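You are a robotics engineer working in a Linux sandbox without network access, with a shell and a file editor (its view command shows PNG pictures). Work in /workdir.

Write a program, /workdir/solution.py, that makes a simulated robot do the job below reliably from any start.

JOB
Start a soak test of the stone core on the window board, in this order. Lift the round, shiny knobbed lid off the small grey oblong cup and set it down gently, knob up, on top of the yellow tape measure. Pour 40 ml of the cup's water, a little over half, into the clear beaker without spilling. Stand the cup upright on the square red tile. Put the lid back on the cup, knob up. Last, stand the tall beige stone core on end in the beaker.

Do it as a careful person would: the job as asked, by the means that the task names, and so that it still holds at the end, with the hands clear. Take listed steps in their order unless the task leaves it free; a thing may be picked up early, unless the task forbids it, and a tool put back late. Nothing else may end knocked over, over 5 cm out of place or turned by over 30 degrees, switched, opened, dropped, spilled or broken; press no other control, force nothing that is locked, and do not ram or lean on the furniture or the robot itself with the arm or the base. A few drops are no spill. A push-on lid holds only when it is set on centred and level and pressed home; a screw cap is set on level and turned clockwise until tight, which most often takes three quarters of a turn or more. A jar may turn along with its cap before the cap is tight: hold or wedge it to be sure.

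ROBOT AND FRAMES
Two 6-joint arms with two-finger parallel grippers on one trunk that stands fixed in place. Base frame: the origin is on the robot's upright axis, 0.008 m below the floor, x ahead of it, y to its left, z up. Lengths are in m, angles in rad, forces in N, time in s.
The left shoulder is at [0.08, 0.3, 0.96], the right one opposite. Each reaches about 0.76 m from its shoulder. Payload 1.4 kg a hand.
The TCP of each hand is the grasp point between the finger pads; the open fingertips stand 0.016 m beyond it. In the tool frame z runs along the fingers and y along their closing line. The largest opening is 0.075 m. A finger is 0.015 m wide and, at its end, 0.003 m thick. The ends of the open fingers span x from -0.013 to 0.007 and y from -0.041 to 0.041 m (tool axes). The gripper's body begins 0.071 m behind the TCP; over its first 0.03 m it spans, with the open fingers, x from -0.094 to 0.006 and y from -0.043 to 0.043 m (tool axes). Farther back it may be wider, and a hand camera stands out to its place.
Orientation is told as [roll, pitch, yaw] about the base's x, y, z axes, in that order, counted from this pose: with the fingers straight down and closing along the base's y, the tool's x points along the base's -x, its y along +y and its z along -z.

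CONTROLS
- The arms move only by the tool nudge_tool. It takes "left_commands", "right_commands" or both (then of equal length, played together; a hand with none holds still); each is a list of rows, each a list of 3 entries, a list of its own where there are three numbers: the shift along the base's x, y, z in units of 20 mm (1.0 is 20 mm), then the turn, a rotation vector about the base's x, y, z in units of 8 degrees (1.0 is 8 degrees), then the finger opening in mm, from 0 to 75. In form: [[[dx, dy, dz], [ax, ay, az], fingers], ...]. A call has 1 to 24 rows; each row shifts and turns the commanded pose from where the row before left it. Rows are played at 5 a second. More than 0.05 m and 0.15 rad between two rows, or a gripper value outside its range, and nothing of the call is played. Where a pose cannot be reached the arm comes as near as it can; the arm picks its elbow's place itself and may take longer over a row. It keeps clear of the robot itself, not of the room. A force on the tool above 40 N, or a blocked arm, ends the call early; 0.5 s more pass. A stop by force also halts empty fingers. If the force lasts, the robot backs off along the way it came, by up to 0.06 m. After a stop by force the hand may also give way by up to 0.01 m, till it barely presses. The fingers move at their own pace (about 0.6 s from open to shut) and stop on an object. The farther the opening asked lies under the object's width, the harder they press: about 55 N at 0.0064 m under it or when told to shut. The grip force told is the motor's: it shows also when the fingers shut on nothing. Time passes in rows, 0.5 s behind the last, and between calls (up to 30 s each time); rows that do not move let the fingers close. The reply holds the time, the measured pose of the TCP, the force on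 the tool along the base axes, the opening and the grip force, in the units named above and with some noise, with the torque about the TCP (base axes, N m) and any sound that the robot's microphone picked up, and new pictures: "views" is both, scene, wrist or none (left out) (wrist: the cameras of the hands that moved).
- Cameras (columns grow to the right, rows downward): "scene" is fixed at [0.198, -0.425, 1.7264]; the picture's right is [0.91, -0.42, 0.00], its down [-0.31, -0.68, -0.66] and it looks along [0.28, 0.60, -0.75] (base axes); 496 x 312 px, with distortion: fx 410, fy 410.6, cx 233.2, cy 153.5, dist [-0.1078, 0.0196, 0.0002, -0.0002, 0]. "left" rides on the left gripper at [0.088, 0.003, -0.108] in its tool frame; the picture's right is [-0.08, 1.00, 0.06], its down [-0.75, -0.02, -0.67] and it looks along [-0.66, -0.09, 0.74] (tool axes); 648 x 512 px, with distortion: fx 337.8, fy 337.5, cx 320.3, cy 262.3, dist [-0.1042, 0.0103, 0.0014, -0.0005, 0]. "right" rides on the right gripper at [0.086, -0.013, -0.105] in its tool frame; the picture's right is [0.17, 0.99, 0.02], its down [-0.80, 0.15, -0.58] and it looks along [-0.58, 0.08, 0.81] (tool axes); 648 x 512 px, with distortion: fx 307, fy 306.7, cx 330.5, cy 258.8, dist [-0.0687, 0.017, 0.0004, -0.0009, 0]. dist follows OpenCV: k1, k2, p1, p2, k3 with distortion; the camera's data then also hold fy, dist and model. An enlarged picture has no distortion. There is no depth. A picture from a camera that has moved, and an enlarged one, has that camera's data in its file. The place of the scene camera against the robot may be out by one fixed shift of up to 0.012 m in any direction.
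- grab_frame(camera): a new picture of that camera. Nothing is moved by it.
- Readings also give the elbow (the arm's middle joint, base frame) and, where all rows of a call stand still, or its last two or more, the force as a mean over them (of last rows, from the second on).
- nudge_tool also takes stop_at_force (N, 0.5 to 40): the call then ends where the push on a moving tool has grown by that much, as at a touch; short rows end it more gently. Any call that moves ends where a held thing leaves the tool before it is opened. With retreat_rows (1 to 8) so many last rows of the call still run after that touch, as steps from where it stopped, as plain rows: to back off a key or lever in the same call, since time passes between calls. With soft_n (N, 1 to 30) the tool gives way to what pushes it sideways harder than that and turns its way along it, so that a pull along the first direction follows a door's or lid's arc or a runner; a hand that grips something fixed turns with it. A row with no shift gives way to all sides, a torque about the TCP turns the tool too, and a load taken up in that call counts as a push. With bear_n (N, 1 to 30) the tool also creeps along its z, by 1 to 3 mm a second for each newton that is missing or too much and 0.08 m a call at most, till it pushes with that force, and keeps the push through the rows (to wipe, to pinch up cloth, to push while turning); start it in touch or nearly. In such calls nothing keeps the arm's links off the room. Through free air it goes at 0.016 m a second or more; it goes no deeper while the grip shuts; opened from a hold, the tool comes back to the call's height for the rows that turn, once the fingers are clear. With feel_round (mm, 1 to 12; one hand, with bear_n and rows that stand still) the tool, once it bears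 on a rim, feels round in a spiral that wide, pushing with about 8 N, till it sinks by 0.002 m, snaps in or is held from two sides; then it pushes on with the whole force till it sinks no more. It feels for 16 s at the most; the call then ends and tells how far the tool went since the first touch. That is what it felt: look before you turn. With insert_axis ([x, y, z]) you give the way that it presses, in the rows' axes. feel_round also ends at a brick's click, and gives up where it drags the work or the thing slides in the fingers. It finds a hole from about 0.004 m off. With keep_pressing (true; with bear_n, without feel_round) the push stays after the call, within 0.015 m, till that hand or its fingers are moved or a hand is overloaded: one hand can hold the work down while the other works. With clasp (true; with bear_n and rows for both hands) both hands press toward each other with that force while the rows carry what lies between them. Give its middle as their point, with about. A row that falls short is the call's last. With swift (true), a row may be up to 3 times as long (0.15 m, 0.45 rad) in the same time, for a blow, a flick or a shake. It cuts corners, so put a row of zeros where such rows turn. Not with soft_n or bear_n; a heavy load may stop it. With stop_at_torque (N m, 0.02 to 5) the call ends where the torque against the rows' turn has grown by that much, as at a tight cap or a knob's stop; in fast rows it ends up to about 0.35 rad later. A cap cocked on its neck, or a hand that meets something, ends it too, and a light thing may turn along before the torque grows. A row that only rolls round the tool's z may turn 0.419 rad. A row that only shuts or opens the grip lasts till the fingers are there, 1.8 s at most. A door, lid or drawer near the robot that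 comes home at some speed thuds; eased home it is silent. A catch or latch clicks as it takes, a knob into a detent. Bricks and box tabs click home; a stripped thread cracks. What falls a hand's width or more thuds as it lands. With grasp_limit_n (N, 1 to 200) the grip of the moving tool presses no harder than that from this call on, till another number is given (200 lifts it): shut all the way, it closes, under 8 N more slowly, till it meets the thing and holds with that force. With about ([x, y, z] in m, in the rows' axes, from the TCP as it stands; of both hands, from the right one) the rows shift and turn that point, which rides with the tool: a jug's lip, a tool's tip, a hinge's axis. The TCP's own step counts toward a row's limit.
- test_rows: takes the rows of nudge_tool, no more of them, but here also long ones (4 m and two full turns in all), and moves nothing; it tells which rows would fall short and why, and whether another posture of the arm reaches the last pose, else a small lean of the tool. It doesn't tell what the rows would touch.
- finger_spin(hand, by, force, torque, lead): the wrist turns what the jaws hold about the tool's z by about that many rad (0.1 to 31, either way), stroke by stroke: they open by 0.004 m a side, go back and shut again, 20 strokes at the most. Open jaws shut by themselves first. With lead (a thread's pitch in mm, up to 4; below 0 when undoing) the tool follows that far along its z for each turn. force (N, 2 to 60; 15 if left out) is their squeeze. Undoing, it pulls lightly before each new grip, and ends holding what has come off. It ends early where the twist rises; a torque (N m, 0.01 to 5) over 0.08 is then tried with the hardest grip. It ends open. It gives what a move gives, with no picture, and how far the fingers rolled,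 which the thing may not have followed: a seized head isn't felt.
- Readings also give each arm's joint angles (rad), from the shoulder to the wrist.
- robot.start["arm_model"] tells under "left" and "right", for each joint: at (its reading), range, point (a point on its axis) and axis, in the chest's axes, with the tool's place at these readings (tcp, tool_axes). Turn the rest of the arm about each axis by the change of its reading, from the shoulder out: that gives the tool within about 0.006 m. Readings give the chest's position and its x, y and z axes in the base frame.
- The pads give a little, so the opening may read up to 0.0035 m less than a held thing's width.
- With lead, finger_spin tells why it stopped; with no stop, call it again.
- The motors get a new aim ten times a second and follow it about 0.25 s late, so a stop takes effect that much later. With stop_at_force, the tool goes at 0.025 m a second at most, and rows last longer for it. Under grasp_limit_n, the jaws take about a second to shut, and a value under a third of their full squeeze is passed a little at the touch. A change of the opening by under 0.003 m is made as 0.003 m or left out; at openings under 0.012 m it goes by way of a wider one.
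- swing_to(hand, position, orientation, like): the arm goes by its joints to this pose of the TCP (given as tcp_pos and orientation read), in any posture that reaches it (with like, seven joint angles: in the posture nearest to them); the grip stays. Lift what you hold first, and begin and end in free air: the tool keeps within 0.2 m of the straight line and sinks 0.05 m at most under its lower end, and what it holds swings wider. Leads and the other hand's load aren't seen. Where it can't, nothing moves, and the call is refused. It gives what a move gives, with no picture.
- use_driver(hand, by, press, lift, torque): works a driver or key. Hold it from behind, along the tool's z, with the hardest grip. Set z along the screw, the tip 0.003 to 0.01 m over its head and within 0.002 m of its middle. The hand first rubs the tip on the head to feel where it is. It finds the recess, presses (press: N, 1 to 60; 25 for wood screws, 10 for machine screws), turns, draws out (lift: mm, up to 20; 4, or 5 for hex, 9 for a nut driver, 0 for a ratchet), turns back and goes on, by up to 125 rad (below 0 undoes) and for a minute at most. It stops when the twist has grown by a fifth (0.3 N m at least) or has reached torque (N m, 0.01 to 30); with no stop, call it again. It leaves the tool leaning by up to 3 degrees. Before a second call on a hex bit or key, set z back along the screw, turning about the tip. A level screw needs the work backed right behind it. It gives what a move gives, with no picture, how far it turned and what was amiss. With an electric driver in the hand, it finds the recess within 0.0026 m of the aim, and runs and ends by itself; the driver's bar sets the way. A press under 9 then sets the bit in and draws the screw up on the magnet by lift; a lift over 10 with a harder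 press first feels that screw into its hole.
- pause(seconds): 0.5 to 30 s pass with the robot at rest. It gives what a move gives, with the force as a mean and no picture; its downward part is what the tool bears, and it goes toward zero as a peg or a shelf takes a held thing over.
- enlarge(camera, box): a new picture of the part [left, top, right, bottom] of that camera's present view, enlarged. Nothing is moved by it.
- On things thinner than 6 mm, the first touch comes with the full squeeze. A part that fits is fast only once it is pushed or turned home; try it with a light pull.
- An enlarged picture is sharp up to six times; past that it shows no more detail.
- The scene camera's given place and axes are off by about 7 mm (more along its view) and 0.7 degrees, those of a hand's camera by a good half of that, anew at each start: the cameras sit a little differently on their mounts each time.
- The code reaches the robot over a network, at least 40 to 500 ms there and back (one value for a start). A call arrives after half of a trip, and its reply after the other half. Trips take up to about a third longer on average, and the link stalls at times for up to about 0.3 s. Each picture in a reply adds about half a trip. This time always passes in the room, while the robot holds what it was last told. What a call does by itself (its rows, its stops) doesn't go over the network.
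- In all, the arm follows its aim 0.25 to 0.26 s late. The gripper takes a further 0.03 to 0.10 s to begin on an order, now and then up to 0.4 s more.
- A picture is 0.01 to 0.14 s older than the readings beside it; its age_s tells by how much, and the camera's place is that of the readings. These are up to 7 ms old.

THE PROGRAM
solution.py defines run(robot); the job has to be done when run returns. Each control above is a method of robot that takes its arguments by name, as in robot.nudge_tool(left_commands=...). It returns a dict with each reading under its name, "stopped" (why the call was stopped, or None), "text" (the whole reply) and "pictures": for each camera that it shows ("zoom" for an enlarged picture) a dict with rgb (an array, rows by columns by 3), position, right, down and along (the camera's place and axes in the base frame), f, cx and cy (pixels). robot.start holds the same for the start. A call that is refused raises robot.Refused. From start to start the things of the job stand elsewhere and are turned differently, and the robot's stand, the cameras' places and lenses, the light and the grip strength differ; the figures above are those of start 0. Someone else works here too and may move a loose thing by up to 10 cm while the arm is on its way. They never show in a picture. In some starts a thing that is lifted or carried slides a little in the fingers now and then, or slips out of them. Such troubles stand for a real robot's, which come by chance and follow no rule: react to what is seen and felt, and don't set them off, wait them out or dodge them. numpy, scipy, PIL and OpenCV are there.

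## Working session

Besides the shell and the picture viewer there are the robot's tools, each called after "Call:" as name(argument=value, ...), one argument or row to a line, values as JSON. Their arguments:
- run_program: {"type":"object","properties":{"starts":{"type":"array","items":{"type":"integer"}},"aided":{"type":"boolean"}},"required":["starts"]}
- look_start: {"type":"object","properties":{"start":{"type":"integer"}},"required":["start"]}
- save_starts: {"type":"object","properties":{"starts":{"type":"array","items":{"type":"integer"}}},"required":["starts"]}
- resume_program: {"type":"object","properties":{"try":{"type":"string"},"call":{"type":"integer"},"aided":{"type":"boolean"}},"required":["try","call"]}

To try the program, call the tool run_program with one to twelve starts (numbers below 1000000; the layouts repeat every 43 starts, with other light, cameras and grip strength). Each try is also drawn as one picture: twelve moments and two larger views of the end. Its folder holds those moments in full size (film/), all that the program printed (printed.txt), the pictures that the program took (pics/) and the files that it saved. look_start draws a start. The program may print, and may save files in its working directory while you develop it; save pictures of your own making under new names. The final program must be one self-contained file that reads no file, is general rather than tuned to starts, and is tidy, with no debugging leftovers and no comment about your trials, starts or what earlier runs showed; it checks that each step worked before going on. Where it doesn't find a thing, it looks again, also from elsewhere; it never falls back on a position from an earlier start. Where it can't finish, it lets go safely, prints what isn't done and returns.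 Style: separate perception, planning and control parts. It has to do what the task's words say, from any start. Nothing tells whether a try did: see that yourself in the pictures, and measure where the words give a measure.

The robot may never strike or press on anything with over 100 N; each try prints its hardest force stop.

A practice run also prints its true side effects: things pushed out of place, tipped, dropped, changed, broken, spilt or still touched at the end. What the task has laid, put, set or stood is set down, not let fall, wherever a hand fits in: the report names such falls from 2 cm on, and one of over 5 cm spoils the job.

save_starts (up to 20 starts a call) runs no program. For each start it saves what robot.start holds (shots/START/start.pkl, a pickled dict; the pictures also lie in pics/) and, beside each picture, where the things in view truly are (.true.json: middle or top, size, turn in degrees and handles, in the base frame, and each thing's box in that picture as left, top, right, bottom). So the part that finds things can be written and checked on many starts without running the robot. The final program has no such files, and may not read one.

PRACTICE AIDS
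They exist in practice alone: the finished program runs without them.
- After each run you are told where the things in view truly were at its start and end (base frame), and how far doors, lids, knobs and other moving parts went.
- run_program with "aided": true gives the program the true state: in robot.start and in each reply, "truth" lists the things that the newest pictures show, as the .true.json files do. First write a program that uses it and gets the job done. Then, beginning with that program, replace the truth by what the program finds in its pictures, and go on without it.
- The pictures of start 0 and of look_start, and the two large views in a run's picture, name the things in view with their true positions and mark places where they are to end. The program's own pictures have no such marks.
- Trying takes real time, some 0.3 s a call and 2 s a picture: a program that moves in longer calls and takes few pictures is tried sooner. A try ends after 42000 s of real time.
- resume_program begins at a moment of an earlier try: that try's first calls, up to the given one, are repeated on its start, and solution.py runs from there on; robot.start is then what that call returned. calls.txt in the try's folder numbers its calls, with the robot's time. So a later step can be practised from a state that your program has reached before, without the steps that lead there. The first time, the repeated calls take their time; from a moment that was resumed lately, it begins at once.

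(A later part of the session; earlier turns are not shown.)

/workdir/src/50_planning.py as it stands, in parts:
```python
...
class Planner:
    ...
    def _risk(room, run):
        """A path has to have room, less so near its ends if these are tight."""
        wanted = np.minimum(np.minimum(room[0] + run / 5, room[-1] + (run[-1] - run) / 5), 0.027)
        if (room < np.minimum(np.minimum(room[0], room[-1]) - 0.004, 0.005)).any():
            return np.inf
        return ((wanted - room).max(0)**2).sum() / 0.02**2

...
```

```bash
cd /workdir && cat src/70_arm* src/75_hand* src/90_job*
```

```text
# ======================================================================================
# Control: one arm
# ======================================================================================

BRISK, STEADY, SLOW, GENTLE = 0.18, 0.12, 0.06, 0.02
ROW_TIME = 0.2


class Arm:
    """Moves a hand to true poses, in spite of its soft joints and their friction."""

    # How far each joint rests short of its command (rad), and sags under a load (rad per N m).
    LAG = np.array([0.004, 0.007, 0.008, 0.004, 0.006, 0.005])
    SOFTNESS = np.array([0, 0.004, 0.004, 0.01, 0.01, 0.01])
    LEVERS = np.array([0.2, 0.2, 0.2, 0.15, 0.15, 0.15])

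    def __init__(self, robot, side):
        self.robot, self.side = robot, side
        self.errors = ArmErrors(Linkage(robot.start, side))
        self.opening, self.load = WIDE_OPEN, 0.0
        self.way, self.trim = np.zeros(6), np.zeros(6)
        self._read(robot.start)
        self.command = self.aim = self.posture.tool
        self.mount = inv(self.posture.tool) @ camera_pose(robot.start["pictures"][side])
        self.view = View(robot.start["pictures"][side], self.errors, self.posture)

    @property
    def tool(self):
        """The tool's true pose."""
        return self.errors.true_tool(self.posture)

    def picture(self):
        """A new view from the hand's camera."""
        picture = self.robot.grab_frame(camera=self.side)["pictures"][self.side]
        self._note(camera_pose(picture) @ inv(self.mount), self.posture.opening)
        self.view = View(picture, self.errors, self.posture)
        return self.view

    def close_up(self, points):
        """An enlarged view of the part of the last picture that shows some points."""
        pixels = self.view.project(points)
        corners = np.clip([pixels.min(0) - 10, pixels.max(0) + 10], 0, self.view.lens.size - 1)
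        reply = self.robot.enlarge(camera=self.side, box=corners.astype(int).ravel().tolist())
        return View(reply["pictures"]["zoom"], self.errors, self.posture)

    def follow(self, path, speed):
        """Move along true tool poses, setting off and arriving softly."""
        path = np.r_[line(self.aim, path[0])[:-1], path]
        joints, steps = self._joints(path), step_between(path[:-1], path[1:])
        effort = np.max([norm(steps[:, :3], axis=1), 0.25 * norm(steps[:, 3:], axis=1),
                         (self.LEVERS * abs(np.diff(joints, axis=0))).max(1)], axis=0)
        run = np.r_[0, np.cumsum(effort + 1e-9)]
        rows = np.arange(int(np.ceil(run[-1] / speed / ROW_TIME)) + 2)
        pace = np.minimum(np.minimum(rows + 1, len(rows) - rows - 0.5), 3)
        marks = run[-1] * np.cumsum(pace) / pace.sum()
        self._play(np.column_stack([np.interp(marks, run, each) for each in joints.T]))

    def move(self, goal, speed=SLOW):
        """Move straight to a true tool pose."""
        self.follow(goal[None], speed)

    def settle(self, goal, tolerance, point=(0, 0, 0)):
        """Work a point of the tool to where it belongs at a pose close by."""
        if norm(self.tool[:3, 3] - self.aim[:3, 3]) > 0.02:
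            raise Trouble(f"something holds up the {self.side} hand")
        wanted = self._joints(goal)
        for _ in range(5):
            if norm(apply(self.tool, point) - apply(goal, point)) < tolerance:
                return
            miss = wanted - self._joints(self.tool)
            turning = (miss * self.way < 0) & (abs(miss) > 0.002)
            moved = wanted - self._joints(self.aim)
            self.trim = self.trim + np.where(turning, 0.3, 0.9) * (miss - moved)
            self.way, self.aim = np.where(turning, np.sign(miss), self.way), goal
            self._play([wanted])

    def set_fingers(self, opening, **options):
        """Open or shut the fingers, and wait for them."""
        self.opening = opening
        self._send(self.command[None], **options)

    def _joints(self, tools):
        return self.errors.linkage.inverse(tools)[0]

    def _read(self, reply):
        rotation = Rotation.from_euler("xyz", reply[self.side + "_orientation"]).as_matrix()
        self._note(pose(reply[self.side + "_tcp_pos"], rotation @ FINGERS_DOWN),
                   reply[self.side + "_opening"])

    def _note(self, tool, opening):
        joints = self.errors.nominal.inverse(tool)[0]
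        self.posture = Posture(tool, joints, opening, self.load, self.way)

    def _play(self, joints):
        """Go through true joint angles, one set to a row."""
        nominal, commands, last = self.errors.nominal, [], self._joints(self.aim)
        for angles in joints:
            self.way = np.clip(self.way + (angles - last) / 0.002, -1, 1)
            self.trim, last = self.trim * np.exp(-norm(angles - last) / 0.3), angles
            sag = self.SOFTNESS * nominal.torques(angles, self.load, np.zeros(4))
            commands.append(angles - self.errors.offsets(angles, self.load, self.way)
                            + self.LAG * self.way - sag + self.trim)
        self.aim = self.errors.linkage.forward(last)[0]
        self._send(nominal.forward(np.array(commands))[0])

    def _send(self, commands, **options):
        rows = []
        for step in step_between(np.r_[[self.command], commands[:-1]], commands):
            parts = 1 + int(max(norm(step[:3]) / 0.049, norm(step[3:]) / 0.147))
            rows += parts * [[(step[:3] / parts / 0.02).tolist(),
                              (step[3:] / parts / (8 * DEG)).tolist(), 1000 * self.opening]]
        self.command = commands[-1]
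        for first in range(0, len(rows), 24):
            reply = self.robot.nudge_tool(
                **{self.side + "_commands": rows[first:first + 24]}, **options)
            self._read(reply)
            if reply["stopped"]:
                self.command, self.aim, self.trim = self.posture.tool, self.tool, np.zeros(6)
                raise Trouble(f"the {self.side} arm stopped: {reply['stopped']}")
# ======================================================================================
# Control: looking, taking, pouring and setting down
# ======================================================================================

class Hand(Arm):
    """An arm at work on the board. The grip is the held thing's pose in the tool frame."""

    def __init__(self, robot, side):
        super().__init__(robot, side)
        self.scene = self.held = self.grip = None

    def planner(self, laden=True):
        cargo = apply(self.grip, self.held.shape.skin) if self.held and laden else NO_CARGO
        return Planner(self, self.scene.obstacles(self.held), self.posture.opening, cargo)

    def go(self, goal):
        """Go to a pose round whatever is in the way."""
        if norm(step_between(self.aim, goal)) > 1e-3:
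            self.follow(self.planner().route(self.aim, goal), STEADY if self.held else BRISK)

    def look(self):
        """Take a picture and learn from it; gives the things that it showed."""
        view = self.picture()
        if self.held:
            self.check_grip()
            self.grip = seat(view, self.held, self.grip)
            self.held.pose = view.tool @ self.grip
        return self.scene.update(view, self.held)

    def check_grip(self):
        """Make sure that the fingers still have what they took."""
        thing = self.held
        if thing and self.posture.opening < 0.3 * thing.width:
            self.held, self.load, thing.missing = None, 0.0, True
            raise Trouble(f"the {thing.name} slipped out of the fingers")

    def face(self, thing, near, suits=None):
        """Go where the camera shows a thing, close to a pose; suits may rule out camera places."""
        tools = np.r_[[near], viewpoints(self, (thing.foot + thing.top) / 2, bool(self.held))]
        camera = self.view.carried_to(np.eye(4))
        cargo = self.held.solids(self.grip) if self.held else []
        points = apply(thing.pose, thing.shape.corners)
        seen, eyes = camera.sees(apply(inv(tools), points), cargo), apply(tools, camera.eye)
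        for solid in self.scene.screens(thing, self.held, self.scene.lid):
            seen &= ~solid.hides(eyes[:, None], np.broadcast_to(points + 0.003 * UP, (*seen.shape, 3)))
        shown = seen.mean(1) * (suits(eyes) if suits else 1)
        self.go(self.planner().outlook(tools, shown, near))

    def inspect(self, thing, near):
        """Make sure that a thing still stands where it is thought to."""
        before = thing.pose
        self.face(thing, near)
        if thing not in self.look():
            thing.missing = True
        self._expect(thing, before)

    @staticmethod
    def _expect(thing, before):
        if thing.missing or norm(thing.foot - before[:3, 3]) > 0.012:
            raise Trouble(f"the {thing.name} isn't where it was")

    def measure_water(self):
        """Look into the standing cup; gives the volume of its water."""
        cup, low = self.scene.cup, HOLLOW.waterline(0.008)

        def suits(eyes):
            shown = HOLLOW.shows(apply(inv(cup.pose), eyes)[:, None], low).mean(1)
            return np.minimum(shown / 0.35, 1)

        before = cup.pose
        self.face(cup, self.aim, suits)
        self.look()
        self._expect(cup, before)
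        return gauge(self.close_up(apply(cup.pose, cup.shape.corners)), cup)

    def take(self, thing, hold):
        """Grasp a thing and lift it a little."""
        def goal():
            return turned_like(thing, hold.frame) @ hold.grasp

        self.opening = thing.opening
        self.go(backed(goal()))
        if thing not in self.look():
            self.inspect(thing, self.aim)
            self.go(backed(goal()))
        self._expect(thing, hold.frame)
        self._expect_room(thing, goal())
        self.follow(line(backed(goal(), STAND_OFF - 0.015), shifted(goal(), 0.001 * UP)), SLOW)
        self.look()
        self._expect(thing, hold.frame)
        self.settle(goal(), 0.0025)
        self.set_fingers(0.0, grasp_limit_n=thing.force)
        if abs(self.posture.opening - thing.width) > 0.005:
            raise Trouble(f"the fingers missed the {thing.name}")
        self.grip = squared(inv(self.tool) @ turned_like(thing, hold.frame))
        self.held, self.load = thing, thing.mass
        self.move(shifted(self.aim, LIFT * UP))
        self.look()

    def _expect_room(self, thing, tool):
        planner = Planner(self, self.scene.obstacles(thing), thing.opening)
        if not planner.allows(line(backed(tool), tool, count=4)):
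            raise Trouble(f"there is no room for the hand at the {thing.name}")

    def put(self, place):
        """Set the held thing down softly, let go, and make sure that it stands there."""
        thing, base = self.held, place.base
        hold = self.planner(False).hold(place.frames(thing), inv(self.grip)[None], rise=place.rise)
        if np.isinf(hold.cost):
            raise OutOfReach(f"the hand can't bring the {thing.name} to its place")

        def goal(rise):
            return pose(place.point + rise * UP, hold.frame[:3, :3]) @ inv(self.grip)

        if base:
            self.inspect(base, goal(place.rise + 0.015))
        self.go(goal(place.rise))
        for rise in (0.105, 0.065, 0.008) if place.inside else (0.008,):
            before = base and base.pose
            self.move(goal(rise))
            self.look()
            if base:
                self._expect(base, before)
            self.settle(goal(rise), 0.0025, self.grip[:3, 3])
        self.move(goal(-0.001), GENTLE)
        self.let_go()
        self.inspect(thing, self.aim)
        if not place.holds(thing):
            raise Trouble(f"the {thing.name} doesn't stand well in its place")

    def let_go(self):
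        """Hand the weight over to what is underneath, open the fingers and draw them back."""
        thing, self.held, self.load = self.held, None, 0.0
        self.move(self.aim)
        thing.pose = self.tool @ self.grip
        self.set_fingers(thing.opening)
        self.move(backed(self.aim))

    def back_off(self):
        """After trouble, get clear of the things nearby."""
        with suppress(Trouble):
            self.check_grip()
        if self.held:
            low = self.scene.beaker.top[2] + 0.02 - (self.aim @ self.grip)[2, 3]
            path = line(self.aim, shifted(self.aim, max(low, 0) * UP))
        else:
            self.set_fingers(WIDE_OPEN)
            path = line(self.aim, backed(self.aim))
        self.follow(path[:1 + np.cumprod(self.errors.linkage.inverse(path[1:])[1] > 0.03).sum()], SLOW)

    def pour(self, volume, keep):
        """Tilt the cup, which has a volume in it, over the beaker till it keeps only so much."""
        beaker = self.scene.beaker
        way, cost = self.planner().pour(beaker, inv(self.grip))
        if np.isinf(cost):
            raise OutOfReach("the hand can't tilt the cup over the beaker")

        def tools(tilts):
            return pouring(beaker, *way, tilts) @ inv(self.grip)

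        def tilt_for(capacity):
            return brentq(lambda tilt: HOLLOW.capacity(about(1, tilt) @ about(2, -way[0])) - capacity,
                          10 * DEG, 88 * DEG, xtol=1e-4)

        self.inspect(beaker, tools(0))
        self.go(tools(0))
        before, tilt, last = beaker.pose, tilt_for(volume) - 9 * DEG, tilt_for(keep)
        done = [tools(np.linspace(0, tilt, 12))]
        try:
            self.follow(done[-1], STEADY)
            self.look()
            self._expect(beaker, before)
            self.settle(tools(tilt), 0.005)
            more = last - tilt - 3 * DEG
            for _ in range(5):
                done.append(tools(np.linspace(tilt, tilt + more, 6)))
                self.follow(done[-1], GENTLE)
                self.look()
                tilt += more
                more = last - tilt_for(HOLLOW.capacity(self.held.pose[:3, :3]))
                if more < 0.4 * DEG:
                    break
            self.robot.pause(seconds=1)
        finally:
            if self.held:
                self.follow(np.vstack(done)[::-1], STEADY)
# ======================================================================================
# The job
# ======================================================================================

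def station(x, y, z, pitch, heading, roll=0):
    """A tool pose, with its angles in degrees."""
    return pose([x, y, z], aimed(pitch * DEG, heading * DEG, roll * DEG))


# Where the hands rest, and the poses from which each first looks over the board.
RESTS = {"left": station(0.29, 0.3, 1.06, 18, 0), "right": station(0.2, -0.46, 1.0, 12, -46)}
TOURS = {
    "left": [station(0.30, 0.30, 1.08, 25, -5, -10), station(0.34, 0.18, 1.07, 30, -65, -60),
             station(0.39, 0.26, 1.17, 40, -5, -80), station(0.30, 0.20, 1.07, 30, 20, -30),
             station(0.25, 0.13, 1.14, 35, -25, -20), station(0.37, 0.09, 1.08, 40, 20, 70),
             station(0.30, 0.28, 1.07, 30, 40, 70), station(0.38, 0.04, 1.08, 30, -40, 80)],
    "right": [station(0.24, -0.14, 1.1, 28, 45), station(0.34, -0.02, 1.1, 30, 25, -40),
              station(0.33, 0.0, 1.15, 36, 60, 10), station(0.36, -0.08, 1.09, 30, 75, 60)]}


class Job:
    """The steps in their order. A step that goes wrong is taken up again from how things stand."""

    TRIES = 6

    def __init__(self, robot):
        self.left, self.right = self.hands = [Hand(robot, side) for side in ("left", "right")]
        self.hand, self.scene, self.full = self.left, None, None

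    def run(self):
        steps = [(self.survey, "find the things"),
                 (self.lid_aside, "set the lid on the tape measure"),
                 (self.dose, "pour 40 ml into the beaker and stand the cup on the tile"),
                 (self.lid_back, "put the lid back on the cup"),
                 (self.core_in, "stand the core in the beaker")]
        while steps and self.attempt(steps[0][0]):
            print("Done:", steps.pop(0)[1])
        self.withdraw()
        for _, words in steps:
            print("NOT done:", words)

    def attempt(self, step):
        for _ in range(self.TRIES):
            try:
                step()
                return True
            except Trouble as trouble:
                print("Trouble:", trouble)
                with suppress(Trouble):
                    self.hand.back_off()
        return False

    def survey(self):
        """Bring the hands up clear of the board, and look over it with the left one."""
        if self.left.aim[2, 3] < 1:
            self.right.follow(line(station(0.24, *self.right.aim[1:3, 3], 12, 0), RESTS["right"]), BRISK)
            self.left.move(RESTS["left"], BRISK)
        views = self.tour(self.left)
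        self.scene = self.left.scene = Scene(Board(views, 0.85))
        self.left.aim = self.left.tool
        self.scene.discover(views)
        for view in views[::3]:
            self.scene.board.align(view, self.scene.screens())
        self.search()

    def lid_aside(self):
        self.bring(self.scene.lid, Place(self.scene.tape))

    def dose(self):
        """Pour, stand the cup on the tile, and check by the water that is left in it."""
        self.bring(self.scene.cup, Place(self.scene.tile), pour=True)
        poured = self.full - self.hand.measure_water()
        print(f"Poured {poured / ML:.1f} ml of {self.full / ML:.1f} ml.")

    def lid_back(self):
        self.bring(self.scene.lid, Place(self.scene.cup))

    def core_in(self):
        self.bring(self.scene.core, Place(self.scene.beaker, inside=True))

    def bring(self, thing, place, pour=False):
        """Move a thing to its place, after any moves that have to make way for that."""
        self.search()
        for _ in range(4):
            if self.hand.held is not thing:
                if place.holds(thing) and not pour:
                    return
                move = Tactics(self.scene, self.hands).next_move(thing, place, pour)
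                self.use(move.arm)
                if move.place is place and pour and self.full is None:
                    self.full = self.hand.measure_water()
                self.hand.take(move.thing, move.hold)
                if move.place is not place:
                    self.hand.put(move.place)
                    continue
            if pour:
                self.hand.pour(self.full, self.full - DOSE)
            self.hand.put(place)
            return
        raise Trouble(f"the {thing.name} can't be got at")

    def use(self, hand):
        """Let the other hand rest, and get this one ready."""
        if hand is not self.hand:
            self.hand.go(RESTS[self.hand.side])
            self.hand = hand
        if hand.scene is None:
            views = self.tour(hand)
            screens = self.scene.screens()
            if not any(self.scene.board.align(view, screens, 55) for view in views):
                raise Trouble(f"the {hand.side} hand's camera doesn't show the board")
            for view in views:
                self.scene.board.align(view, screens, 20)
            hand.scene, hand.aim = self.scene, hand.tool

    @staticmethod
    def tour(hand):
        views = []
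        for goal in TOURS[hand.side]:
            hand.follow(arc(hand.aim, goal, hand.errors.linkage.base), BRISK)
            views.append(hand.picture())
        calibrate_mount(views)
        return views

    def search(self):
        """Look for missing things: at their last place, and then ever farther from it."""
        board = self.scene.board
        spots = apply(board.frame, np.column_stack(grid([0.08, 0.2], np.arange(0.2, 0.8, 0.13), 0)))
        for thing in self.scene.things:
            for point in [thing.foot, *spots[np.argsort(norm(spots - thing.foot, axis=1))]]:
                if thing.missing:
                    with suppress(Trouble):
                        self.hand.face(replace(thing, pose=pose(point), shape=SEARCHED), self.hand.aim)
                        self.hand.look()
            if thing.missing:
                raise Trouble(f"the {thing.name} can't be found")

    def withdraw(self):
        with suppress(Trouble):
            self.hand.go(RESTS[self.hand.side])


def run(robot):
    Job(robot).run()
```

```bash
cd /workdir && cat dev/build.py dev/dry.py dev/spy.py dev/util.py tmp/kin.py
```

```text
import glob,sys
def build(extra=()):
    return '\n\n'.join(open(f).read().rstrip('\n')+'\n' for f in sorted(glob.glob('/workdir/src/*.py'))+list(extra))
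if __name__=='__main__':
    open('/workdir/dev/sol.py','w').write(build())
    open('/workdir/solution.py','w').write(build(sys.argv[1:]))
def _dry(self,volume,keep):
    beaker=self.scene.beaker
    way,cost=self.planner().pour(beaker,inv(self.grip)); _say('== dry pour',way/DEG,cost)
    if np.isinf(cost): raise OutOfReach('no pour')
    t=pouring(beaker,*way,0)@inv(self.grip); self.inspect(beaker,t); self.go(t); self.look()
Hand.pour=_dry
import pickle as _pk, time as _tm, traceback as _tb
cv2.setNumThreads(1)
np.set_printoptions(precision=1,suppress=True,linewidth=220)
_LOG=open('trace.txt','w'); _REC=open('rec.pkl','wb'); _ST=dict(n=0,t=0,pic=0,truth={},job=None)
def _say(*a): print('[%d %.0fs]'%(_ST['n'],_ST['t']),*a,file=_LOG,flush=True)
class _Spy:
    def __init__(s,robot): s.robot=robot; s.start=robot.start; s.Refused=robot.Refused; _pk.dump(('start',{},dict(robot.start)),_REC)
    def __getattr__(s,name):
        def call(**k):
            r=getattr(s.robot,name)(**k); _ST['n']+=1; _ST['t']=r.get('time_s',_ST['t']); _pk.dump((name,k,dict(r)),_REC); _REC.flush()
            for t in r.get('truth') or []:
                o=_ST['truth'].get(t['name']); _ST['truth'][t['name']]=t; j=_ST['job']
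                held=[_N[h.held.name] for h in j.hands if h.held]
                if o and not o.get('held') and t['name'] not in held and norm(np.subtract(t['centre'],o['centre']))>.004: _say('!! TRUE MOVE',t['name'],o['centre'],t['centre'],t.get('tilt'))
                t['held']=t['name'] in held
            if r.get('stopped'): _say('!! STOPPED',r['stopped'],[l for l in r['text'].split('\n') if not l.startswith(('left','right','chest'))])
            return r
        return call
_N={'lid':'plug','cup':'gauging cup','tape measure':'tape measure','core':'stone core','beaker':'test beaker','tile':'lifted quarry tile'}
def _wrap(cls,name,after):
    f=getattr(cls,name)
    def g(self,*a,**k):
        r=f(self,*a,**k); after(self,r,*a,**k); return r
    setattr(cls,name,g)
def _announce(cls,name):
    f=getattr(cls,name)
    def g(self,*a,**k):
        _say('>>',getattr(self,'side',''),name,*[x.name for x in a if isinstance(x,Thing)],'cpu %.0f'%_tm.process_time())
        try: return f(self,*a,**k)
        except Trouble as e: _say('!! TROUBLE in',name,e); raise
    setattr(cls,name,g)
for _n in 'take put pour measure_water inspect back_off let_go'.split(): _announce(Hand,_n)
def _sent(self,r,c,**k):
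    e=step_between(self.aim,self.tool); q=self.errors.nominal.inverse(self.command)[0]
    _say('   mv',self.side[0],len(c),'at',np.int32(self.aim[:3,3]*1000),'err',e[:3]*1000,e[3:]/DEG,'open %.1f'%(1000*self.posture.opening))
    _pk.dump(('joints',dict(side=self.side,n=len(c),cmd=q,read=self.posture.joints,way=self.way,trim=self.trim,load=self.load,t=_ST['t']),{}),_REC)
_wrap(Arm,'_send',_sent)
_FITS=[]
_wrap(OutlineFitter,'fit',lambda self,r,frame:_FITS.append((self.outline,r,frame)))
def _looked(self,seen):
    o=[]
    for ol,f,fr in _FITS:
        for t in self.scene.things:
            if ol==t.shape.outline and f.shown>.2: o.append('%s%s %d/%d %s%s'%('H:' if t is self.held else '+' if t in seen else '?' if t.missing else '.',t.name[:4],100*f.shown,100*f.support,(f.pose-fr)[:3,3]*1000,step_between(fr,f.pose)[3:]/DEG if t is self.held else ''))
    _FITS.clear(); _say('   look',*o)
    if _ST['truth']:
        o=[]
        for t in seen+[self.held]*bool(self.held):
            T=_ST['truth'].get(_N[t.name])
            if T: o.append('%s %s%s'%(t.name[:4],np.int32(np.round(((t.foot+t.top)/2-T['centre'])*1000)),' tilt %.1f/%d'%(lean(t.pose)/DEG,T['tilt']) if t is self.held else ''))
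        _say('     vs truth',*o)
_wrap(Hand,'look',_looked)
_al=Board.align
def _align(self,view,*a):
    t=view.tool; ok=_al(self,view,*a); e=step_between(t,view.tool)
    if not ok or norm(e[:3])>.0007: _say('     align',ok,e[:3]*1000,e[3:]/DEG)
    return ok
Board.align=_align
_wrap(Tactics,'next_move',lambda self,m,*a:_say('== move',m.arm.side,m.thing.name,'to',m.place.base.name if m.place.base else 'spot','pitch %.0f cost %.1f'%(180-lean(m.hold.grasp)/DEG,m.cost)))
_wrap(Hand,'measure_water',lambda self,v:_say('== water %.1f'%(v/ML)))
def run(robot):
    try:
        _ST['job']=j=Job(_Spy(robot)); j.run()
    except Exception: _say(_tb.format_exc()); print(_tb.format_exc()[-500:])
    _say('end cpu %.0f'%_tm.process_time())
import json,pickle,numpy as np,cv2
def truth(i):
    T={}
    for c in ['scene','left','right']:
        for t in json.load(open(f'/workdir/shots/{i}/pics/000_{c}.true.json'))['things']: T[t['name']]=t
    return T
def start(i): return pickle.load(open(f'/workdir/shots/{i}/start.pkl','rb'))
def proj(p,X):
    X=np.asarray(X,float); d=X-p['position']
    z=d@p['along']; x=d@p['right']/z; y=d@p['down']/z
    k=p.get('dist',np.zeros(5)); r=x*x+y*y; g=1+k[0]*r+k[1]*r*r
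    return np.stack([p['f']*(x*g+2*k[2]*x*y+k[3]*(r+2*x*x))+p['cx'],p.get('fy',p['f'])*(y*g+k[2]*(r+2*y*y)+2*k[3]*x*y)+p['cy']],-1)
def sheet(ims,n,path,scale=1):
    h=max(i.shape[0] for i in ims); w=max(i.shape[1] for i in ims)
    ims=[cv2.copyMakeBorder(i if i.ndim==3 else cv2.cvtColor(i,cv2.COLOR_GRAY2RGB),0,h-i.shape[0],0,w-i.shape[1],cv2.BORDER_CONSTANT) for i in ims]
    while len(ims)%n: ims.append(np.zeros_like(ims[0]))
    o=np.vstack([np.hstack(ims[i:i+n]) for i in range(0,len(ims),n)])
    if scale!=1: o=cv2.resize(o,None,fx=scale,fy=scale,interpolation=cv2.INTER_AREA if scale<1 else cv2.INTER_CUBIC)
    cv2.imwrite(path,o[...,::-1])
def circ(c,r,z,n=48):
    a=np.linspace(0,2*np.pi,n); return np.c_[c[0]+r*np.cos(a),c[1]+r*np.sin(a),z+0*a]
def rect(c,s,yaw,z):
    a=np.radians(yaw); u=np.array([np.cos(a),np.sin(a)]); v=np.array([-u[1],u[0]])
    P=[np.r_[np.array(c[:2])+i*u*s[0]/2+j*v*s[1]/2,z] for i,j in [(1,1),(1,-1),(-1,-1),(-1,1),(1,1)]]
    return np.vstack([np.linspace(P[i],P[i+1],10) for i in range(4)])
def curves(T):
    C=[]
    for n,t in T.items():
        if n in('plug',): C.append(circ(t['centre'],.034,t['foot_top_z'][0]))
        if n in('test beaker','stone core'): C+=[circ(t['centre'],t['size'][1]/2,z) for z in t['foot_top_z']]
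        if n in('gauging cup','lifted quarry tile','tape measure'): C+=[rect(t['centre'],t['size'],t['yaw'],z) for z in t['foot_top_z']]
    return C
def draw(p,C,col=(0,255,0),im=None):
    im=p['rgb'].copy() if im is None else im
    for c in C:
        d=c-p['position']
        if ((d@p['along'])<0.4*np.linalg.norm(d,axis=1)).any(): continue
        cv2.polylines(im,[np.round(proj(p,c)*16).astype(np.int32)],False,col,1,cv2.LINE_AA,4)
    return im
def runlog(n,s="*"):
    import glob; return pickle.load(open(glob.glob(f'/workdir/runs/{n:03d}_start{s}/log.pkl')[0],'rb'))
def flip(im): return np.ascontiguousarray(im[::-1,::-1])
def posture_of(r,side,link,load=0):
    import sol
    from scipy.spatial.transform import Rotation
    T=sol.pose(r[side+'_tcp_pos'],Rotation.from_euler('xyz',r[side+'_orientation']).as_matrix()@sol.FINGERS_DOWN)
    q=link.inverse(T)[0]; P=sol.Posture(T,q,r[side+'_opening'],load)
    if 'cmd' in r and r['cmd'][0]==side: P.way=-np.tanh((q-link.inverse(sol.pose(*r['cmd'][1:]))[0])/.004)
    return P
def dots(v,X,im=None,col=(0,255,0),k=1):
    if im is None: im=cv2.resize(v.rgb,None,fx=k,fy=k,interpolation=cv2.INTER_CUBIC)
    for u in v.project(X):
        x,y=np.round((u+.5)*k-.5).astype(int)
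        if 0<=x<im.shape[1] and 0<=y<im.shape[0]: im[y,x]=col
    return im
def fat(v,X,k=1,im=None,col=(0,255,0)):
    if im is None: im=cv2.resize(v.rgb,None,fx=k,fy=k,interpolation=cv2.INTER_CUBIC)
    for u in v.project(X): cv2.circle(im,tuple(np.round(((u+.5)*k-.5)*16).astype(int).tolist()),12,col,-1,cv2.LINE_AA,4)
    return im
def mkview(d,P,E):
    import sol
    v=sol.View.__new__(sol.View); v.rgb=d['rgb']; v.lens=sol.Lens.__new__(sol.Lens); v.lens.__dict__=d['lens']; v.given=d['given']; v.errors=E; v.posture=sol.Posture(**P) if P else None; v.place(); return v
def survey(s):
    import sol,glob
    o=pickle.load(open(sorted(glob.glob(f'/workdir/runs/*_start{s}/survey.pkl'))[-1],'rb')); E=sol.ArmErrors(sol.Linkage(start(s%43),'left'))
    return [mkview(d,P,E) for d,P in o['views']],o
NAMES={'plug':'LID','gauging cup':'CUP','test beaker':'BEAKER','stone core':'CORE','lifted quarry tile':'TILE','tape measure':'TAPE'}
def true_things(s):
    import sol
    T=truth(s%43) if isinstance(s,int) else s
    return {k:(getattr(sol,k),sol.pose([*T[n]['centre'][:2],T[n]['foot_top_z'][0]],sol.about(2,np.radians(T[n]['yaw'])))) for n,k in NAMES.items() if n in T}
def board(s): return pickle.load(open(f'/workdir/tmp/board{s}.pkl','rb'))
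def crop(v,P,size=300,pad=8,marks=True):
    u=v.project(P); u=u[u[:,0]>-500]; c=(u.min(0)+u.max(0))/2; h=(u.max(0)-u.min(0)).max()/2+pad; k=size/2/h
    up=v.project(P.mean(0)+[0,0,.01])-v.project(P.mean(0)); up/=np.linalg.norm(up); R=k*np.array([[-up[1],up[0]],-up]); M=np.c_[R,size/2-R@c]
    im=cv2.warpAffine(v.rgb,M,(size,size),flags=cv2.INTER_CUBIC)
    if marks:
        for x in u@R.T+M[:,2]: cv2.circle(im,tuple(np.round(x*16).astype(int).tolist()),8,(0,255,0),-1,cv2.LINE_AA,4)
    return im
def true_scene(s):
    import sol,types
    T=truth(s%43); B=sol.Board.__new__(sol.Board); B.height=T['gauging cup']['foot_top_z'][0]
    c=np.array([t['centre'] for n,t in T.items() if n.startswith('scrap')] or [t['centre'] for n,t in T.items() if n.startswith('yello')])[0]; l=np.array(T['laser level']['centre']) if 'laser level' in T else c+[0,.82,0]; loc=np.array([.143,.105,0] if any(n.startswith('scrap') for n in T) else [.045,.159,0])
    R=sol.about(2,sol.bearing(l-c)-sol.bearing(np.array([.142,.926,0])-loc)); o=c-R@loc; B.frame=sol.pose([*o[:2],B.height],R); S=sol.Scene(B)
    for k,(sh,P) in true_things(s).items(): t=getattr(S,k.lower()); t.pose=P; t.missing=False
    return S
def arm(s,side):
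    import sol,types
    return sol.Hand(types.SimpleNamespace(start=start(s%43)),side)
"""kinematic simulation of the whole job with true poses"""
import sys,time,types; sys.path.insert(0,'/workdir/dev')
from util import *; import sol; from sol import *
ROWS=[0]; OUT=[]
def _send(self,c,**k):
    j,sp=self.errors.nominal.inverse(c); ROWS[0]+=len(c)+4
    if sp.min()<-.03: OUT.append('!limit %.2f'%sp.min())
    self._note(self.aim,self.opening or W[0]); self.command=c[-1]
W=[0]; Arm._send=_send; ArmErrors.true_tool=lambda s,p:p.tool
def pic(self):
    v=copy(self.view); v.posture=self.posture; v.given=self.aim@self.mount; v.place(); self.view=v; ROWS[0]+=4; return v
Arm.picture=pic; Arm.close_up=lambda s,p:None; sol.seat=lambda v,t,g:g; sol.calibrate_mount=lambda v:None; Board.align=lambda *a:True
def mw(v,c): return 74*ML if J.full is None else 34*ML
sol.gauge=mw
def chk(self,t,v):
    s=max([x[2] for x in self._fitter(t,[v])._sightings(t.pose)] or [0]); SH[t.name]=s
    if s>.5: t.missing=False
    return s>.3
SH={}; Scene.check=chk
tk=Hand.take
def take(self,t,h): W[0]=t.width; OUT.append(self.side[0].upper()+':'+t.name); tk(self,t,h)
Hand.take=take
rk=Planner.route
def route(self,a,b):
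    p=rk(self,a,b); run=np.r_[0,norm(np.diff(p[:,:3,3],axis=0),axis=1).cumsum()]; c=self._clearance(p,self.linkage.inverse(p)[0]); r=self._risk(c,run[:,None])
    if r>.4: k=(np.minimum(c[0],c[-1])-c.min(0)).argmax(); OUT.append('risk%.1f(o%d %dmm)'%(r,k,1000*c.min(0)[k]))
    return p
Planner.route=route
sol.print=lambda *a: OUT.append(' '.join(map(str,a))) if not str(a[0]).startswith(('Done','Poured')) else None
def jiggle(S,rng):
    t=S.things[rng.integers(1,6)]
    for _ in range(100):
        d=about(2,rng.uniform(0,7))[:,0]*rng.uniform(.04,.1); P=shifted(t.pose,d)@pose(rotation=about(2,rng.uniform(-.5,.5))); X=apply(P,skin(t.shape.corners,.01)); B=apply(inv(S.board.frame),X)
        if B[:,0].min()>.01 and B[:,0].max()<.255 and B[:,1].min()>.14 and B[:,1].max()<.81 and min(x.distance(X).min() for o in S.things[1:] if o is not t for x in o.solids())>.012:
            t.pose=P
            if t is S.cup: S.lid.pose=shifted(S.lid.pose,d)
            return t.name
for s in eval(sys.argv[1]):
    S=true_scene(s%100); OUT.clear(); ROWS[0]=0; t=time.process_time()
    if s>=100: OUT.append('(%s moved)'%jiggle(S,np.random.default_rng(s)))
    J=Job(types.SimpleNamespace(start=start(s%100),pause=lambda seconds:0,Refused=KeyError))
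    def survey_():
        J.scene=J.left.scene=S
        for h,p in ((J.left,TOURS['left'][-1]),(J.right,RESTS['right'])): h.aim=p; h._note(p,.075)
    J.survey=survey_; J.run(); print(s,'sim %.0fs cpu %.0fs'%(ROWS[0]*.2,time.process_time()-t),*OUT[:14],flush=True)
```

```bash
cd /workdir && sed -i 's/return ((wanted - room).max(0)\*\*2).sum() \/ 0.02\*\*2/return (np.maximum(wanted - room, 0).max(0)**2).sum() \/ 0.02**2/' src/50_planning.py && grep -n "wanted - room" src/50_planning.py && python3 dev/build.py dev/spy.py dev/dry.py && export OMP_NUM_THREADS=1 && (python3 tmp/kin.py "range(0,33,2)" > tmp/k0.txt 2>&1 & python3 tmp/kin.py "range(1,33,2)" > tmp/k1.txt 2>&1; wait; cut -c1-220 tmp/k0.txt tmp/k1.txt)
```

```text
168:        return (np.maximum(wanted - room, 0).max(0)**2).sum() / 0.02**2
0 sim 149s cpu 4s L:lid L:cup L:lid L:core
2 sim 146s cpu 4s L:lid L:cup L:lid L:core
4 sim 150s cpu 5s L:lid L:cup L:lid L:core
6 sim 232s cpu 6s L:lid R:cup L:cup L:lid R:core L:core
8 sim 194s cpu 6s L:lid R:cup L:cup L:lid L:core
10 sim 148s cpu 5s L:lid L:cup L:lid L:core
12 sim 155s cpu 4s L:lid L:cup L:lid L:core risk0.9(o12 11mm) risk1.0(o12 12mm)
14 sim 191s cpu 4s L:lid L:cup Trouble: there is no place to look from Trouble: there is no place to look from Trouble: there is no place to look from Trouble: there is no place to look from Trouble: there is no place to
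16 sim 147s cpu 4s L:lid L:cup L:lid L:core
18 sim 146s cpu 4s L:lid L:cup L:lid L:core
20 sim 148s cpu 5s L:lid L:cup L:lid L:core
22 sim 149s cpu 5s L:lid L:cup L:lid L:core
24 sim 149s cpu 4s L:lid L:cup L:lid L:core
26 sim 145s cpu 4s L:lid L:cup L:lid L:core
28 sim 199s cpu 6s L:lid R:cup L:cup L:lid L:core
30 sim 144s cpu 4s L:lid L:cup L:lid L:core
32 sim 149s cpu 5s L:lid L:cup L:lid L:core
1 sim 196s cpu 6s L:lid R:cup L:cup L:lid L:core
3 sim 156s cpu 5s L:lid L:cup L:lid L:core
5 sim 85s cpu 7s L:lid R:cup Trouble: there is no clear way for the hand Trouble: there is no clear way for the hand Trouble: there is no clear way for the hand Trouble: there is no clear way for the hand Trouble: there 
7 sim 147s cpu 4s L:lid L:cup L:lid L:core
9 sim 151s cpu 4s L:lid L:cup L:lid L:core
11 sim 232s cpu 6s L:lid R:cup L:cup L:lid R:core L:core
13 sim 171s cpu 6s L:lid L:core risk0.7(o6 30mm) L:cup L:lid L:core
15 sim 189s cpu 6s L:lid R:cup L:cup L:lid L:core
17 sim 202s cpu 6s L:lid R:cup L:cup L:lid L:core Trouble: there is no clear way for the hand
19 sim 143s cpu 5s L:lid L:cup L:lid L:core
21 sim 152s cpu 5s L:lid L:cup L:lid L:core
23 sim 201s cpu 6s L:lid R:cup L:cup L:lid L:core
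25 sim 195s cpu 6s L:lid R:cup L:cup L:lid L:core
27 sim 151s cpu 5s L:lid L:cup L:lid L:core
29 sim 63s cpu 7s R:lid Trouble: there is no place to look from Trouble: there is no place to look from Trouble: there is no place to look from Trouble: there is no place to look from Trouble: there is no place to look f
31 sim 151s cpu 4s L:lid L:cup L:lid L:core
```

Call:
run_program(
  starts=[2,7,19,27],
  aided=true,
)

```text
start 2: the program ran to its end; ended at 189 s after 125 calls; force stops 0; side effects: small scoop tipped; spilled 67 ml or g; something was spilt; picture: runs/010_start2/film.png
truly, at the start (base frame, m): plug middle [0.417, 0.033, 0.945], turned -65.0 degrees; tape measure middle [0.39, 0.157, 0.883], turned -86.0 degrees; gauging cup middle [0.417, 0.033, 0.894], turned -65.0 degrees; test beaker middle [0.459, 0.262, 0.902], turned -169.0 degrees; lifted quarry tile middle [0.385, 0.408, 0.867], turned -83.0 degrees; stone core middle [0.532, 0.031, 0.929], turned -116.0 degrees; laser level middle [0.387, 0.675, 0.978], turned -100.0 degrees; yellow card middle [0.356, -0.096, 0.858], its own corners [[0.329, -0.071, 0.857], [0.333, -0.126, 0.857], [0.383, -0.122, 0.857], [0.379, -0.067, 0.857]], 100% lying open; scrap of red barrier tape middle [0.458, -0.141, 0.863], its own corners [[0.378, -0.142, 0.857], [0.394, -0.19, 0.861], [0.539, -0.142, 0.859], [0.524, -0.095, 0.857]], 81% lying open
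truly, at the end (base frame, m): plug middle [0.386, 0.162, 0.923], turned -51.0 degrees; tape measure middle [0.39, 0.158, 0.883], turned -87.0 degrees; gauging cup middle [0.317, 0.051, 0.884], turned -11.0 degrees; test beaker middle [0.459, 0.262, 0.902], turned -169.0 degrees; lifted quarry tile middle [0.385, 0.408, 0.867], turned -83.0 degrees; stone core middle [0.532, 0.031, 0.929], turned -116.0 degrees; tape measure hook middle [0.392, 0.118, 0.869], slid to -0.0 (shut 0.0, open 0.07); laser level head middle [0.392, 0.674, 1.012], turned to 0.0 degrees (shut 0.0, open 360.0); laser level middle [0.387, 0.675, 0.978], turned -100.0 degrees; laser level power button middle [0.32, 0.687, 0.899], slid to -0.0 (shut 0.0, open 0.003); yellow card middle [0.356, -0.096, 0.857], its own corners [[0.329, -0.071, 0.857], [0.333, -0.126, 0.857], [0.383, -0.122, 0.857], [0.379, -0.067, 0.857]], 100% lying open; scrap of red barrier tape middle [0.458, -0.141, 0.863], its own corners [[0.377, -0.141, 0.857], [0.394, -0.19, 0.861], [0.539, -0.142, 0.86], [0.523, -0.094, 0.857]], 83% lying open
truly, parts that move: front window right casement turns from 0 (shut) to 75 (open) degrees: 0 at the start, 0 to 0 on the way, 0 at the end; front window left casement turns from 0 (shut) to 75 (open) degrees: 0 at the start, 0 to 0 on the way, 0 at the end; tape measure hook slides from 0 (shut) to 70 (open) mm: -0 at the start, -0 to -0 on the way, -0 at the end; laser level head turns from 0 (shut) to 360 (open) degrees: 0 at the start, 0 to 0 on the way, 0 at the end; laser level power button slides from 0 (shut) to 3 (open) mm: -0 at the start, -0 to -0 on the way, -0 at the end
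Done: find the things
Done: set the lid on the tape measure
Trouble: the left arm stopped: stopped in row 7 (left hand): the held thing left the tool; the commanded pose is now the measured one
Trouble: the cup slipped out of the fingers
Trouble: the cup can't be found
Trouble: the cup can't be found
Trouble: the cup can't be found
Trouble: the cup can't be found
NOT done: pour 40 ml into the beaker and stand the cup on the tile
NOT done: put the lid back on the cup
NOT done: stand the core in the beaker

start 7: the program ran to its end; ended at 190 s after 126 calls; force stops 0; side effects: core sample is still touched; picture: runs/010_start7/film.png
truly, at the start (base frame, m): plug middle [0.525, 0.067, 0.951], turned -67.0 degrees; tape measure middle [0.394, 0.071, 0.889], turned -119.0 degrees; gauging cup middle [0.514, 0.076, 0.9], turned 152.0 degrees; test beaker middle [0.52, 0.246, 0.908], turned -44.0 degrees; lifted quarry tile middle [0.413, 0.408, 0.873], turned 77.0 degrees; stone core middle [0.553, -0.026, 0.935], turned 91.0 degrees; yellow card middle [0.389, -0.081, 0.864], its own corners [[0.362, -0.056, 0.863], [0.367, -0.111, 0.863], [0.417, -0.106, 0.863], [0.411, -0.051, 0.863]], 100% lying open; scrap of red barrier tape middle [0.492, -0.124, 0.868], its own corners [[0.412, -0.126, 0.863], [0.429, -0.174, 0.867], [0.573, -0.122, 0.865], [0.557, -0.075, 0.863]], 81% lying open; laser level power button middle [0.336, 0.701, 0.905], slid to -0.0 (shut 0.0, open 0.003); laser level middle [0.402, 0.691, 0.983], turned -98.0 degrees
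truly, at the end (base frame, m): plug middle [0.409, 0.411, 0.971], turned -8.0 degrees; tape measure middle [0.379, 0.086, 0.889], turned -109.0 degrees; gauging cup middle [0.413, 0.411, 0.92], turned -160.0 degrees; test beaker middle [0.536, 0.241, 0.908], turned -49.0 degrees; lifted quarry tile middle [0.413, 0.408, 0.873], turned 77.0 degrees; stone core middle [0.239, 0.3, 1.03], turned 108.0 degrees; laser level middle [0.402, 0.691, 0.983], turned -98.0 degrees; laser level power button middle [0.336, 0.701, 0.905], slid to -0.0 (shut 0.0, open 0.003); yellow card middle [0.389, -0.081, 0.864], its own corners [[0.362, -0.056, 0.863], [0.367, -0.111, 0.863], [0.417, -0.106, 0.863], [0.411, -0.051, 0.863]], 100% lying open
truly, parts that move: laser level power button slides from 0 (shut) to 3 (open) mm: -0 at the start, -0 to -0 on the way, -0 at the end; front window right casement turns from 0 (shut) to 75 (open) degrees: 0 at the start, 0 to 0 on the way, 0 at the end; tape measure hook slides from 0 (shut) to 71 (open) mm: -0 at the start, -0 to -0 on the way, -0 at the end; laser level head turns from 0 (shut) to 360 (open) degrees: 0 at the start, 0 to 0 on the way, 0 at the end
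Done: find the things
Done: set the lid on the tape measure
Poured -0.8 ml of 70.6 ml.
Done: pour 40 ml into the beaker and stand the cup on the tile
Done: put the lid back on the cup
Trouble: something holds up the left hand
Trouble: the beaker isn't where it was
Trouble: something holds up the left hand
Trouble: something holds up the left hand
Trouble: something holds up the left hand
Trouble: something holds up the left hand
NOT done: stand the core in the beaker

start 19: the program ran to its end; ended at 231 s after 126 calls; force stops 0; side effects: beaker was pushed out of place; core sample is still touched; picture: runs/010_start19/film.png
truly, at the start (base frame, m): plug middle [0.402, -0.035, 0.95], turned -11.0 degrees; tape measure middle [0.359, 0.125, 0.888], turned -122.0 degrees; gauging cup middle [0.402, -0.035, 0.899], turned -11.0 degrees; test beaker middle [0.476, 0.082, 0.906], turned -33.0 degrees; lifted quarry tile middle [0.463, 0.309, 0.871], turned -20.0 degrees; stone core middle [0.507, -0.039, 0.934], turned 41.0 degrees; scrap of red barrier tape middle [0.444, -0.214, 0.867], its own corners [[0.365, -0.194, 0.862], [0.369, -0.246, 0.866], [0.521, -0.235, 0.864], [0.519, -0.185, 0.862]], 84% lying open; yellow card middle [0.346, -0.163, 0.862], its own corners [[0.322, -0.135, 0.862], [0.321, -0.19, 0.862], [0.371, -0.191, 0.862], [0.372, -0.136, 0.862]], 100% lying open; laser level power button middle [0.388, 0.62, 0.903], slid to -0.0 (shut 0.0, open 0.003); laser level middle [0.453, 0.602, 0.982], turned -105.0 degrees; offcut of red cord middle [0.462, 0.704, 0.866]
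truly, at the end (base frame, m): plug middle [0.463, 0.304, 0.97], turned 39.0 degrees; tape measure middle [0.359, 0.125, 0.888], turned -122.0 degrees; gauging cup middle [0.465, 0.305, 0.919], turned 1.0 degrees; test beaker middle [0.528, 0.001, 0.906], turned -28.0 degrees; lifted quarry tile middle [0.463, 0.309, 0.871], turned -20.0 degrees; stone core middle [0.285, 0.31, 0.995], turned 76.0 degrees; laser level middle [0.453, 0.602, 0.982], turned -105.0 degrees; yellow card middle [0.346, -0.163, 0.862], its own corners [[0.322, -0.135, 0.862], [0.321, -0.19, 0.862], [0.371, -0.191, 0.862], [0.372, -0.136, 0.862]], 100% lying open; laser level power button middle [0.388, 0.62, 0.903], slid to -0.0 (shut 0.0, open 0.003); scrap of red barrier tape middle [0.444, -0.214, 0.867], its own corners [[0.365, -0.194, 0.862], [0.369, -0.246, 0.866], [0.521, -0.235, 0.864], [0.519, -0.185, 0.862]], 84% lying open
truly, parts that move: laser level power button slides from 0 (shut) to 3 (open) mm: -0 at the start, -0 to -0 on the way, -0 at the end; tape measure hook slides from 0 (shut) to 71 (open) mm: -0 at the start, -0 to -0 on the way, -0 at the end; laser level head turns from 0 (shut) to 360 (open) degrees: 0 at the start, 0 to 0 on the way, 0 at the end; front window left casement turns from 0 (shut) to 75 (open) degrees: 0 at the start, 0 to 0 on the way, 0 at the end; front window right casement turns from 0 (shut) to 75 (open) degrees: 0 at the start, 0 to 0 on the way, 0 at the end
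Done: find the things
Done: set the lid on the tape measure
Poured 0.0 ml of 71.3 ml.
Done: pour 40 ml into the beaker and stand the cup on the tile
Done: put the lid back on the cup
Trouble: something holds up the left hand
Trouble: the beaker isn't where it was
Trouble: something holds up the left hand
Trouble: the beaker isn't where it was
Trouble: something holds up the left hand
Trouble: the beaker isn't where it was
NOT done: stand the core in the beaker

start 27: the program ran to its end; ended at 199 s after 134 calls; force stops 0; side effects: beaker was pushed out of place; core sample is still touched; picture: runs/010_start27/film.png
truly, at the start (base frame, m): plug middle [0.472, 0.015, 0.958], turned 159.0 degrees; tape measure middle [0.359, 0.065, 0.898], turned -86.0 degrees; gauging cup middle [0.472, 0.015, 0.907], turned 159.0 degrees; test beaker middle [0.501, 0.128, 0.915], turned 175.0 degrees; lifted quarry tile middle [0.458, 0.397, 0.88], turned 10.0 degrees; stone core middle [0.5, -0.151, 0.942], turned 136.0 degrees; scrap of red barrier tape middle [0.43, -0.228, 0.876], its own corners [[0.35, -0.22, 0.87], [0.361, -0.27, 0.874], [0.51, -0.238, 0.872], [0.5, -0.189, 0.87]], 81% lying open; yellow card middle [0.334, -0.172, 0.871], its own corners [[0.31, -0.144, 0.87], [0.308, -0.199, 0.87], [0.358, -0.2, 0.87], [0.36, -0.146, 0.87]], 100% lying open; tape measure hook middle [0.362, 0.023, 0.883], slid to -0.0 (shut 0.0, open 0.074); laser level middle [0.45, 0.591, 0.991], turned -106.0 degrees; offcut of red cord middle [0.405, 0.701, 0.875]
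truly, at the end (base frame, m): plug middle [0.453, 0.396, 0.978], turned -161.0 degrees; tape measure middle [0.358, 0.066, 0.898], turned -86.0 degrees; gauging cup middle [0.456, 0.396, 0.927], turned 180.0 degrees; test beaker middle [0.519, 0.048, 0.915], turned -154.0 degrees; lifted quarry tile middle [0.458, 0.397, 0.88], turned 10.0 degrees; stone core middle [0.258, 0.304, 1.006], turned -167.0 degrees; scrap of red barrier tape middle [0.43, -0.228, 0.876], its own corners [[0.35, -0.22, 0.87], [0.361, -0.27, 0.874], [0.51, -0.238, 0.872], [0.5, -0.189, 0.87]], 81% lying open; yellow card middle [0.334, -0.172, 0.871], its own corners [[0.31, -0.144, 0.87], [0.308, -0.199, 0.87], [0.358, -0.2, 0.87], [0.36, -0.146, 0.87]], 100% lying open; tape measure hook middle [0.361, 0.024, 0.883], slid to -0.0 (shut 0.0, open 0.074); laser level middle [0.45, 0.591, 0.991], turned -106.0 degrees; offcut of red cord middle [0.405, 0.701, 0.875]
truly, parts that move: tape measure hook slides from 0 (shut) to 74 (open) mm: -0 at the start, -0 to -0 on the way, -0 at the end; laser level head turns from 0 (shut) to 360 (open) degrees: 0 at the start, 0 to 0 on the way, 0 at the end; front window left casement turns from 0 (shut) to 75 (open) degrees: 0 at the start, 0 to 0 on the way, 0 at the end; laser level power button slides from 0 (shut) to 3 (open) mm: -0 at the start, -0 to -0 on the way, -0 at the end; front window right casement turns from 0 (shut) to 75 (open) degrees: 0 at the start, 0 to 0 on the way, 0 at the end
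Done: find the things
Done: set the lid on the tape measure
Poured -1.6 ml of 70.6 ml.
Done: pour 40 ml into the beaker and stand the cup on the tile
Done: put the lid back on the cup
Trouble: the left arm stopped: stopped in row 6 (left hand): the held thing left the tool; the commanded pose is now the measured one
Trouble: the left arm stopped: stopped in row 8 (left hand): the held thing left the tool; the commanded pose is now the measured one
Trouble: something holds up the left hand
Trouble: the beaker isn't where it was
Trouble: something holds up the left hand
Trouble: the beaker isn't where it was
NOT done: stand the core in the beaker
```

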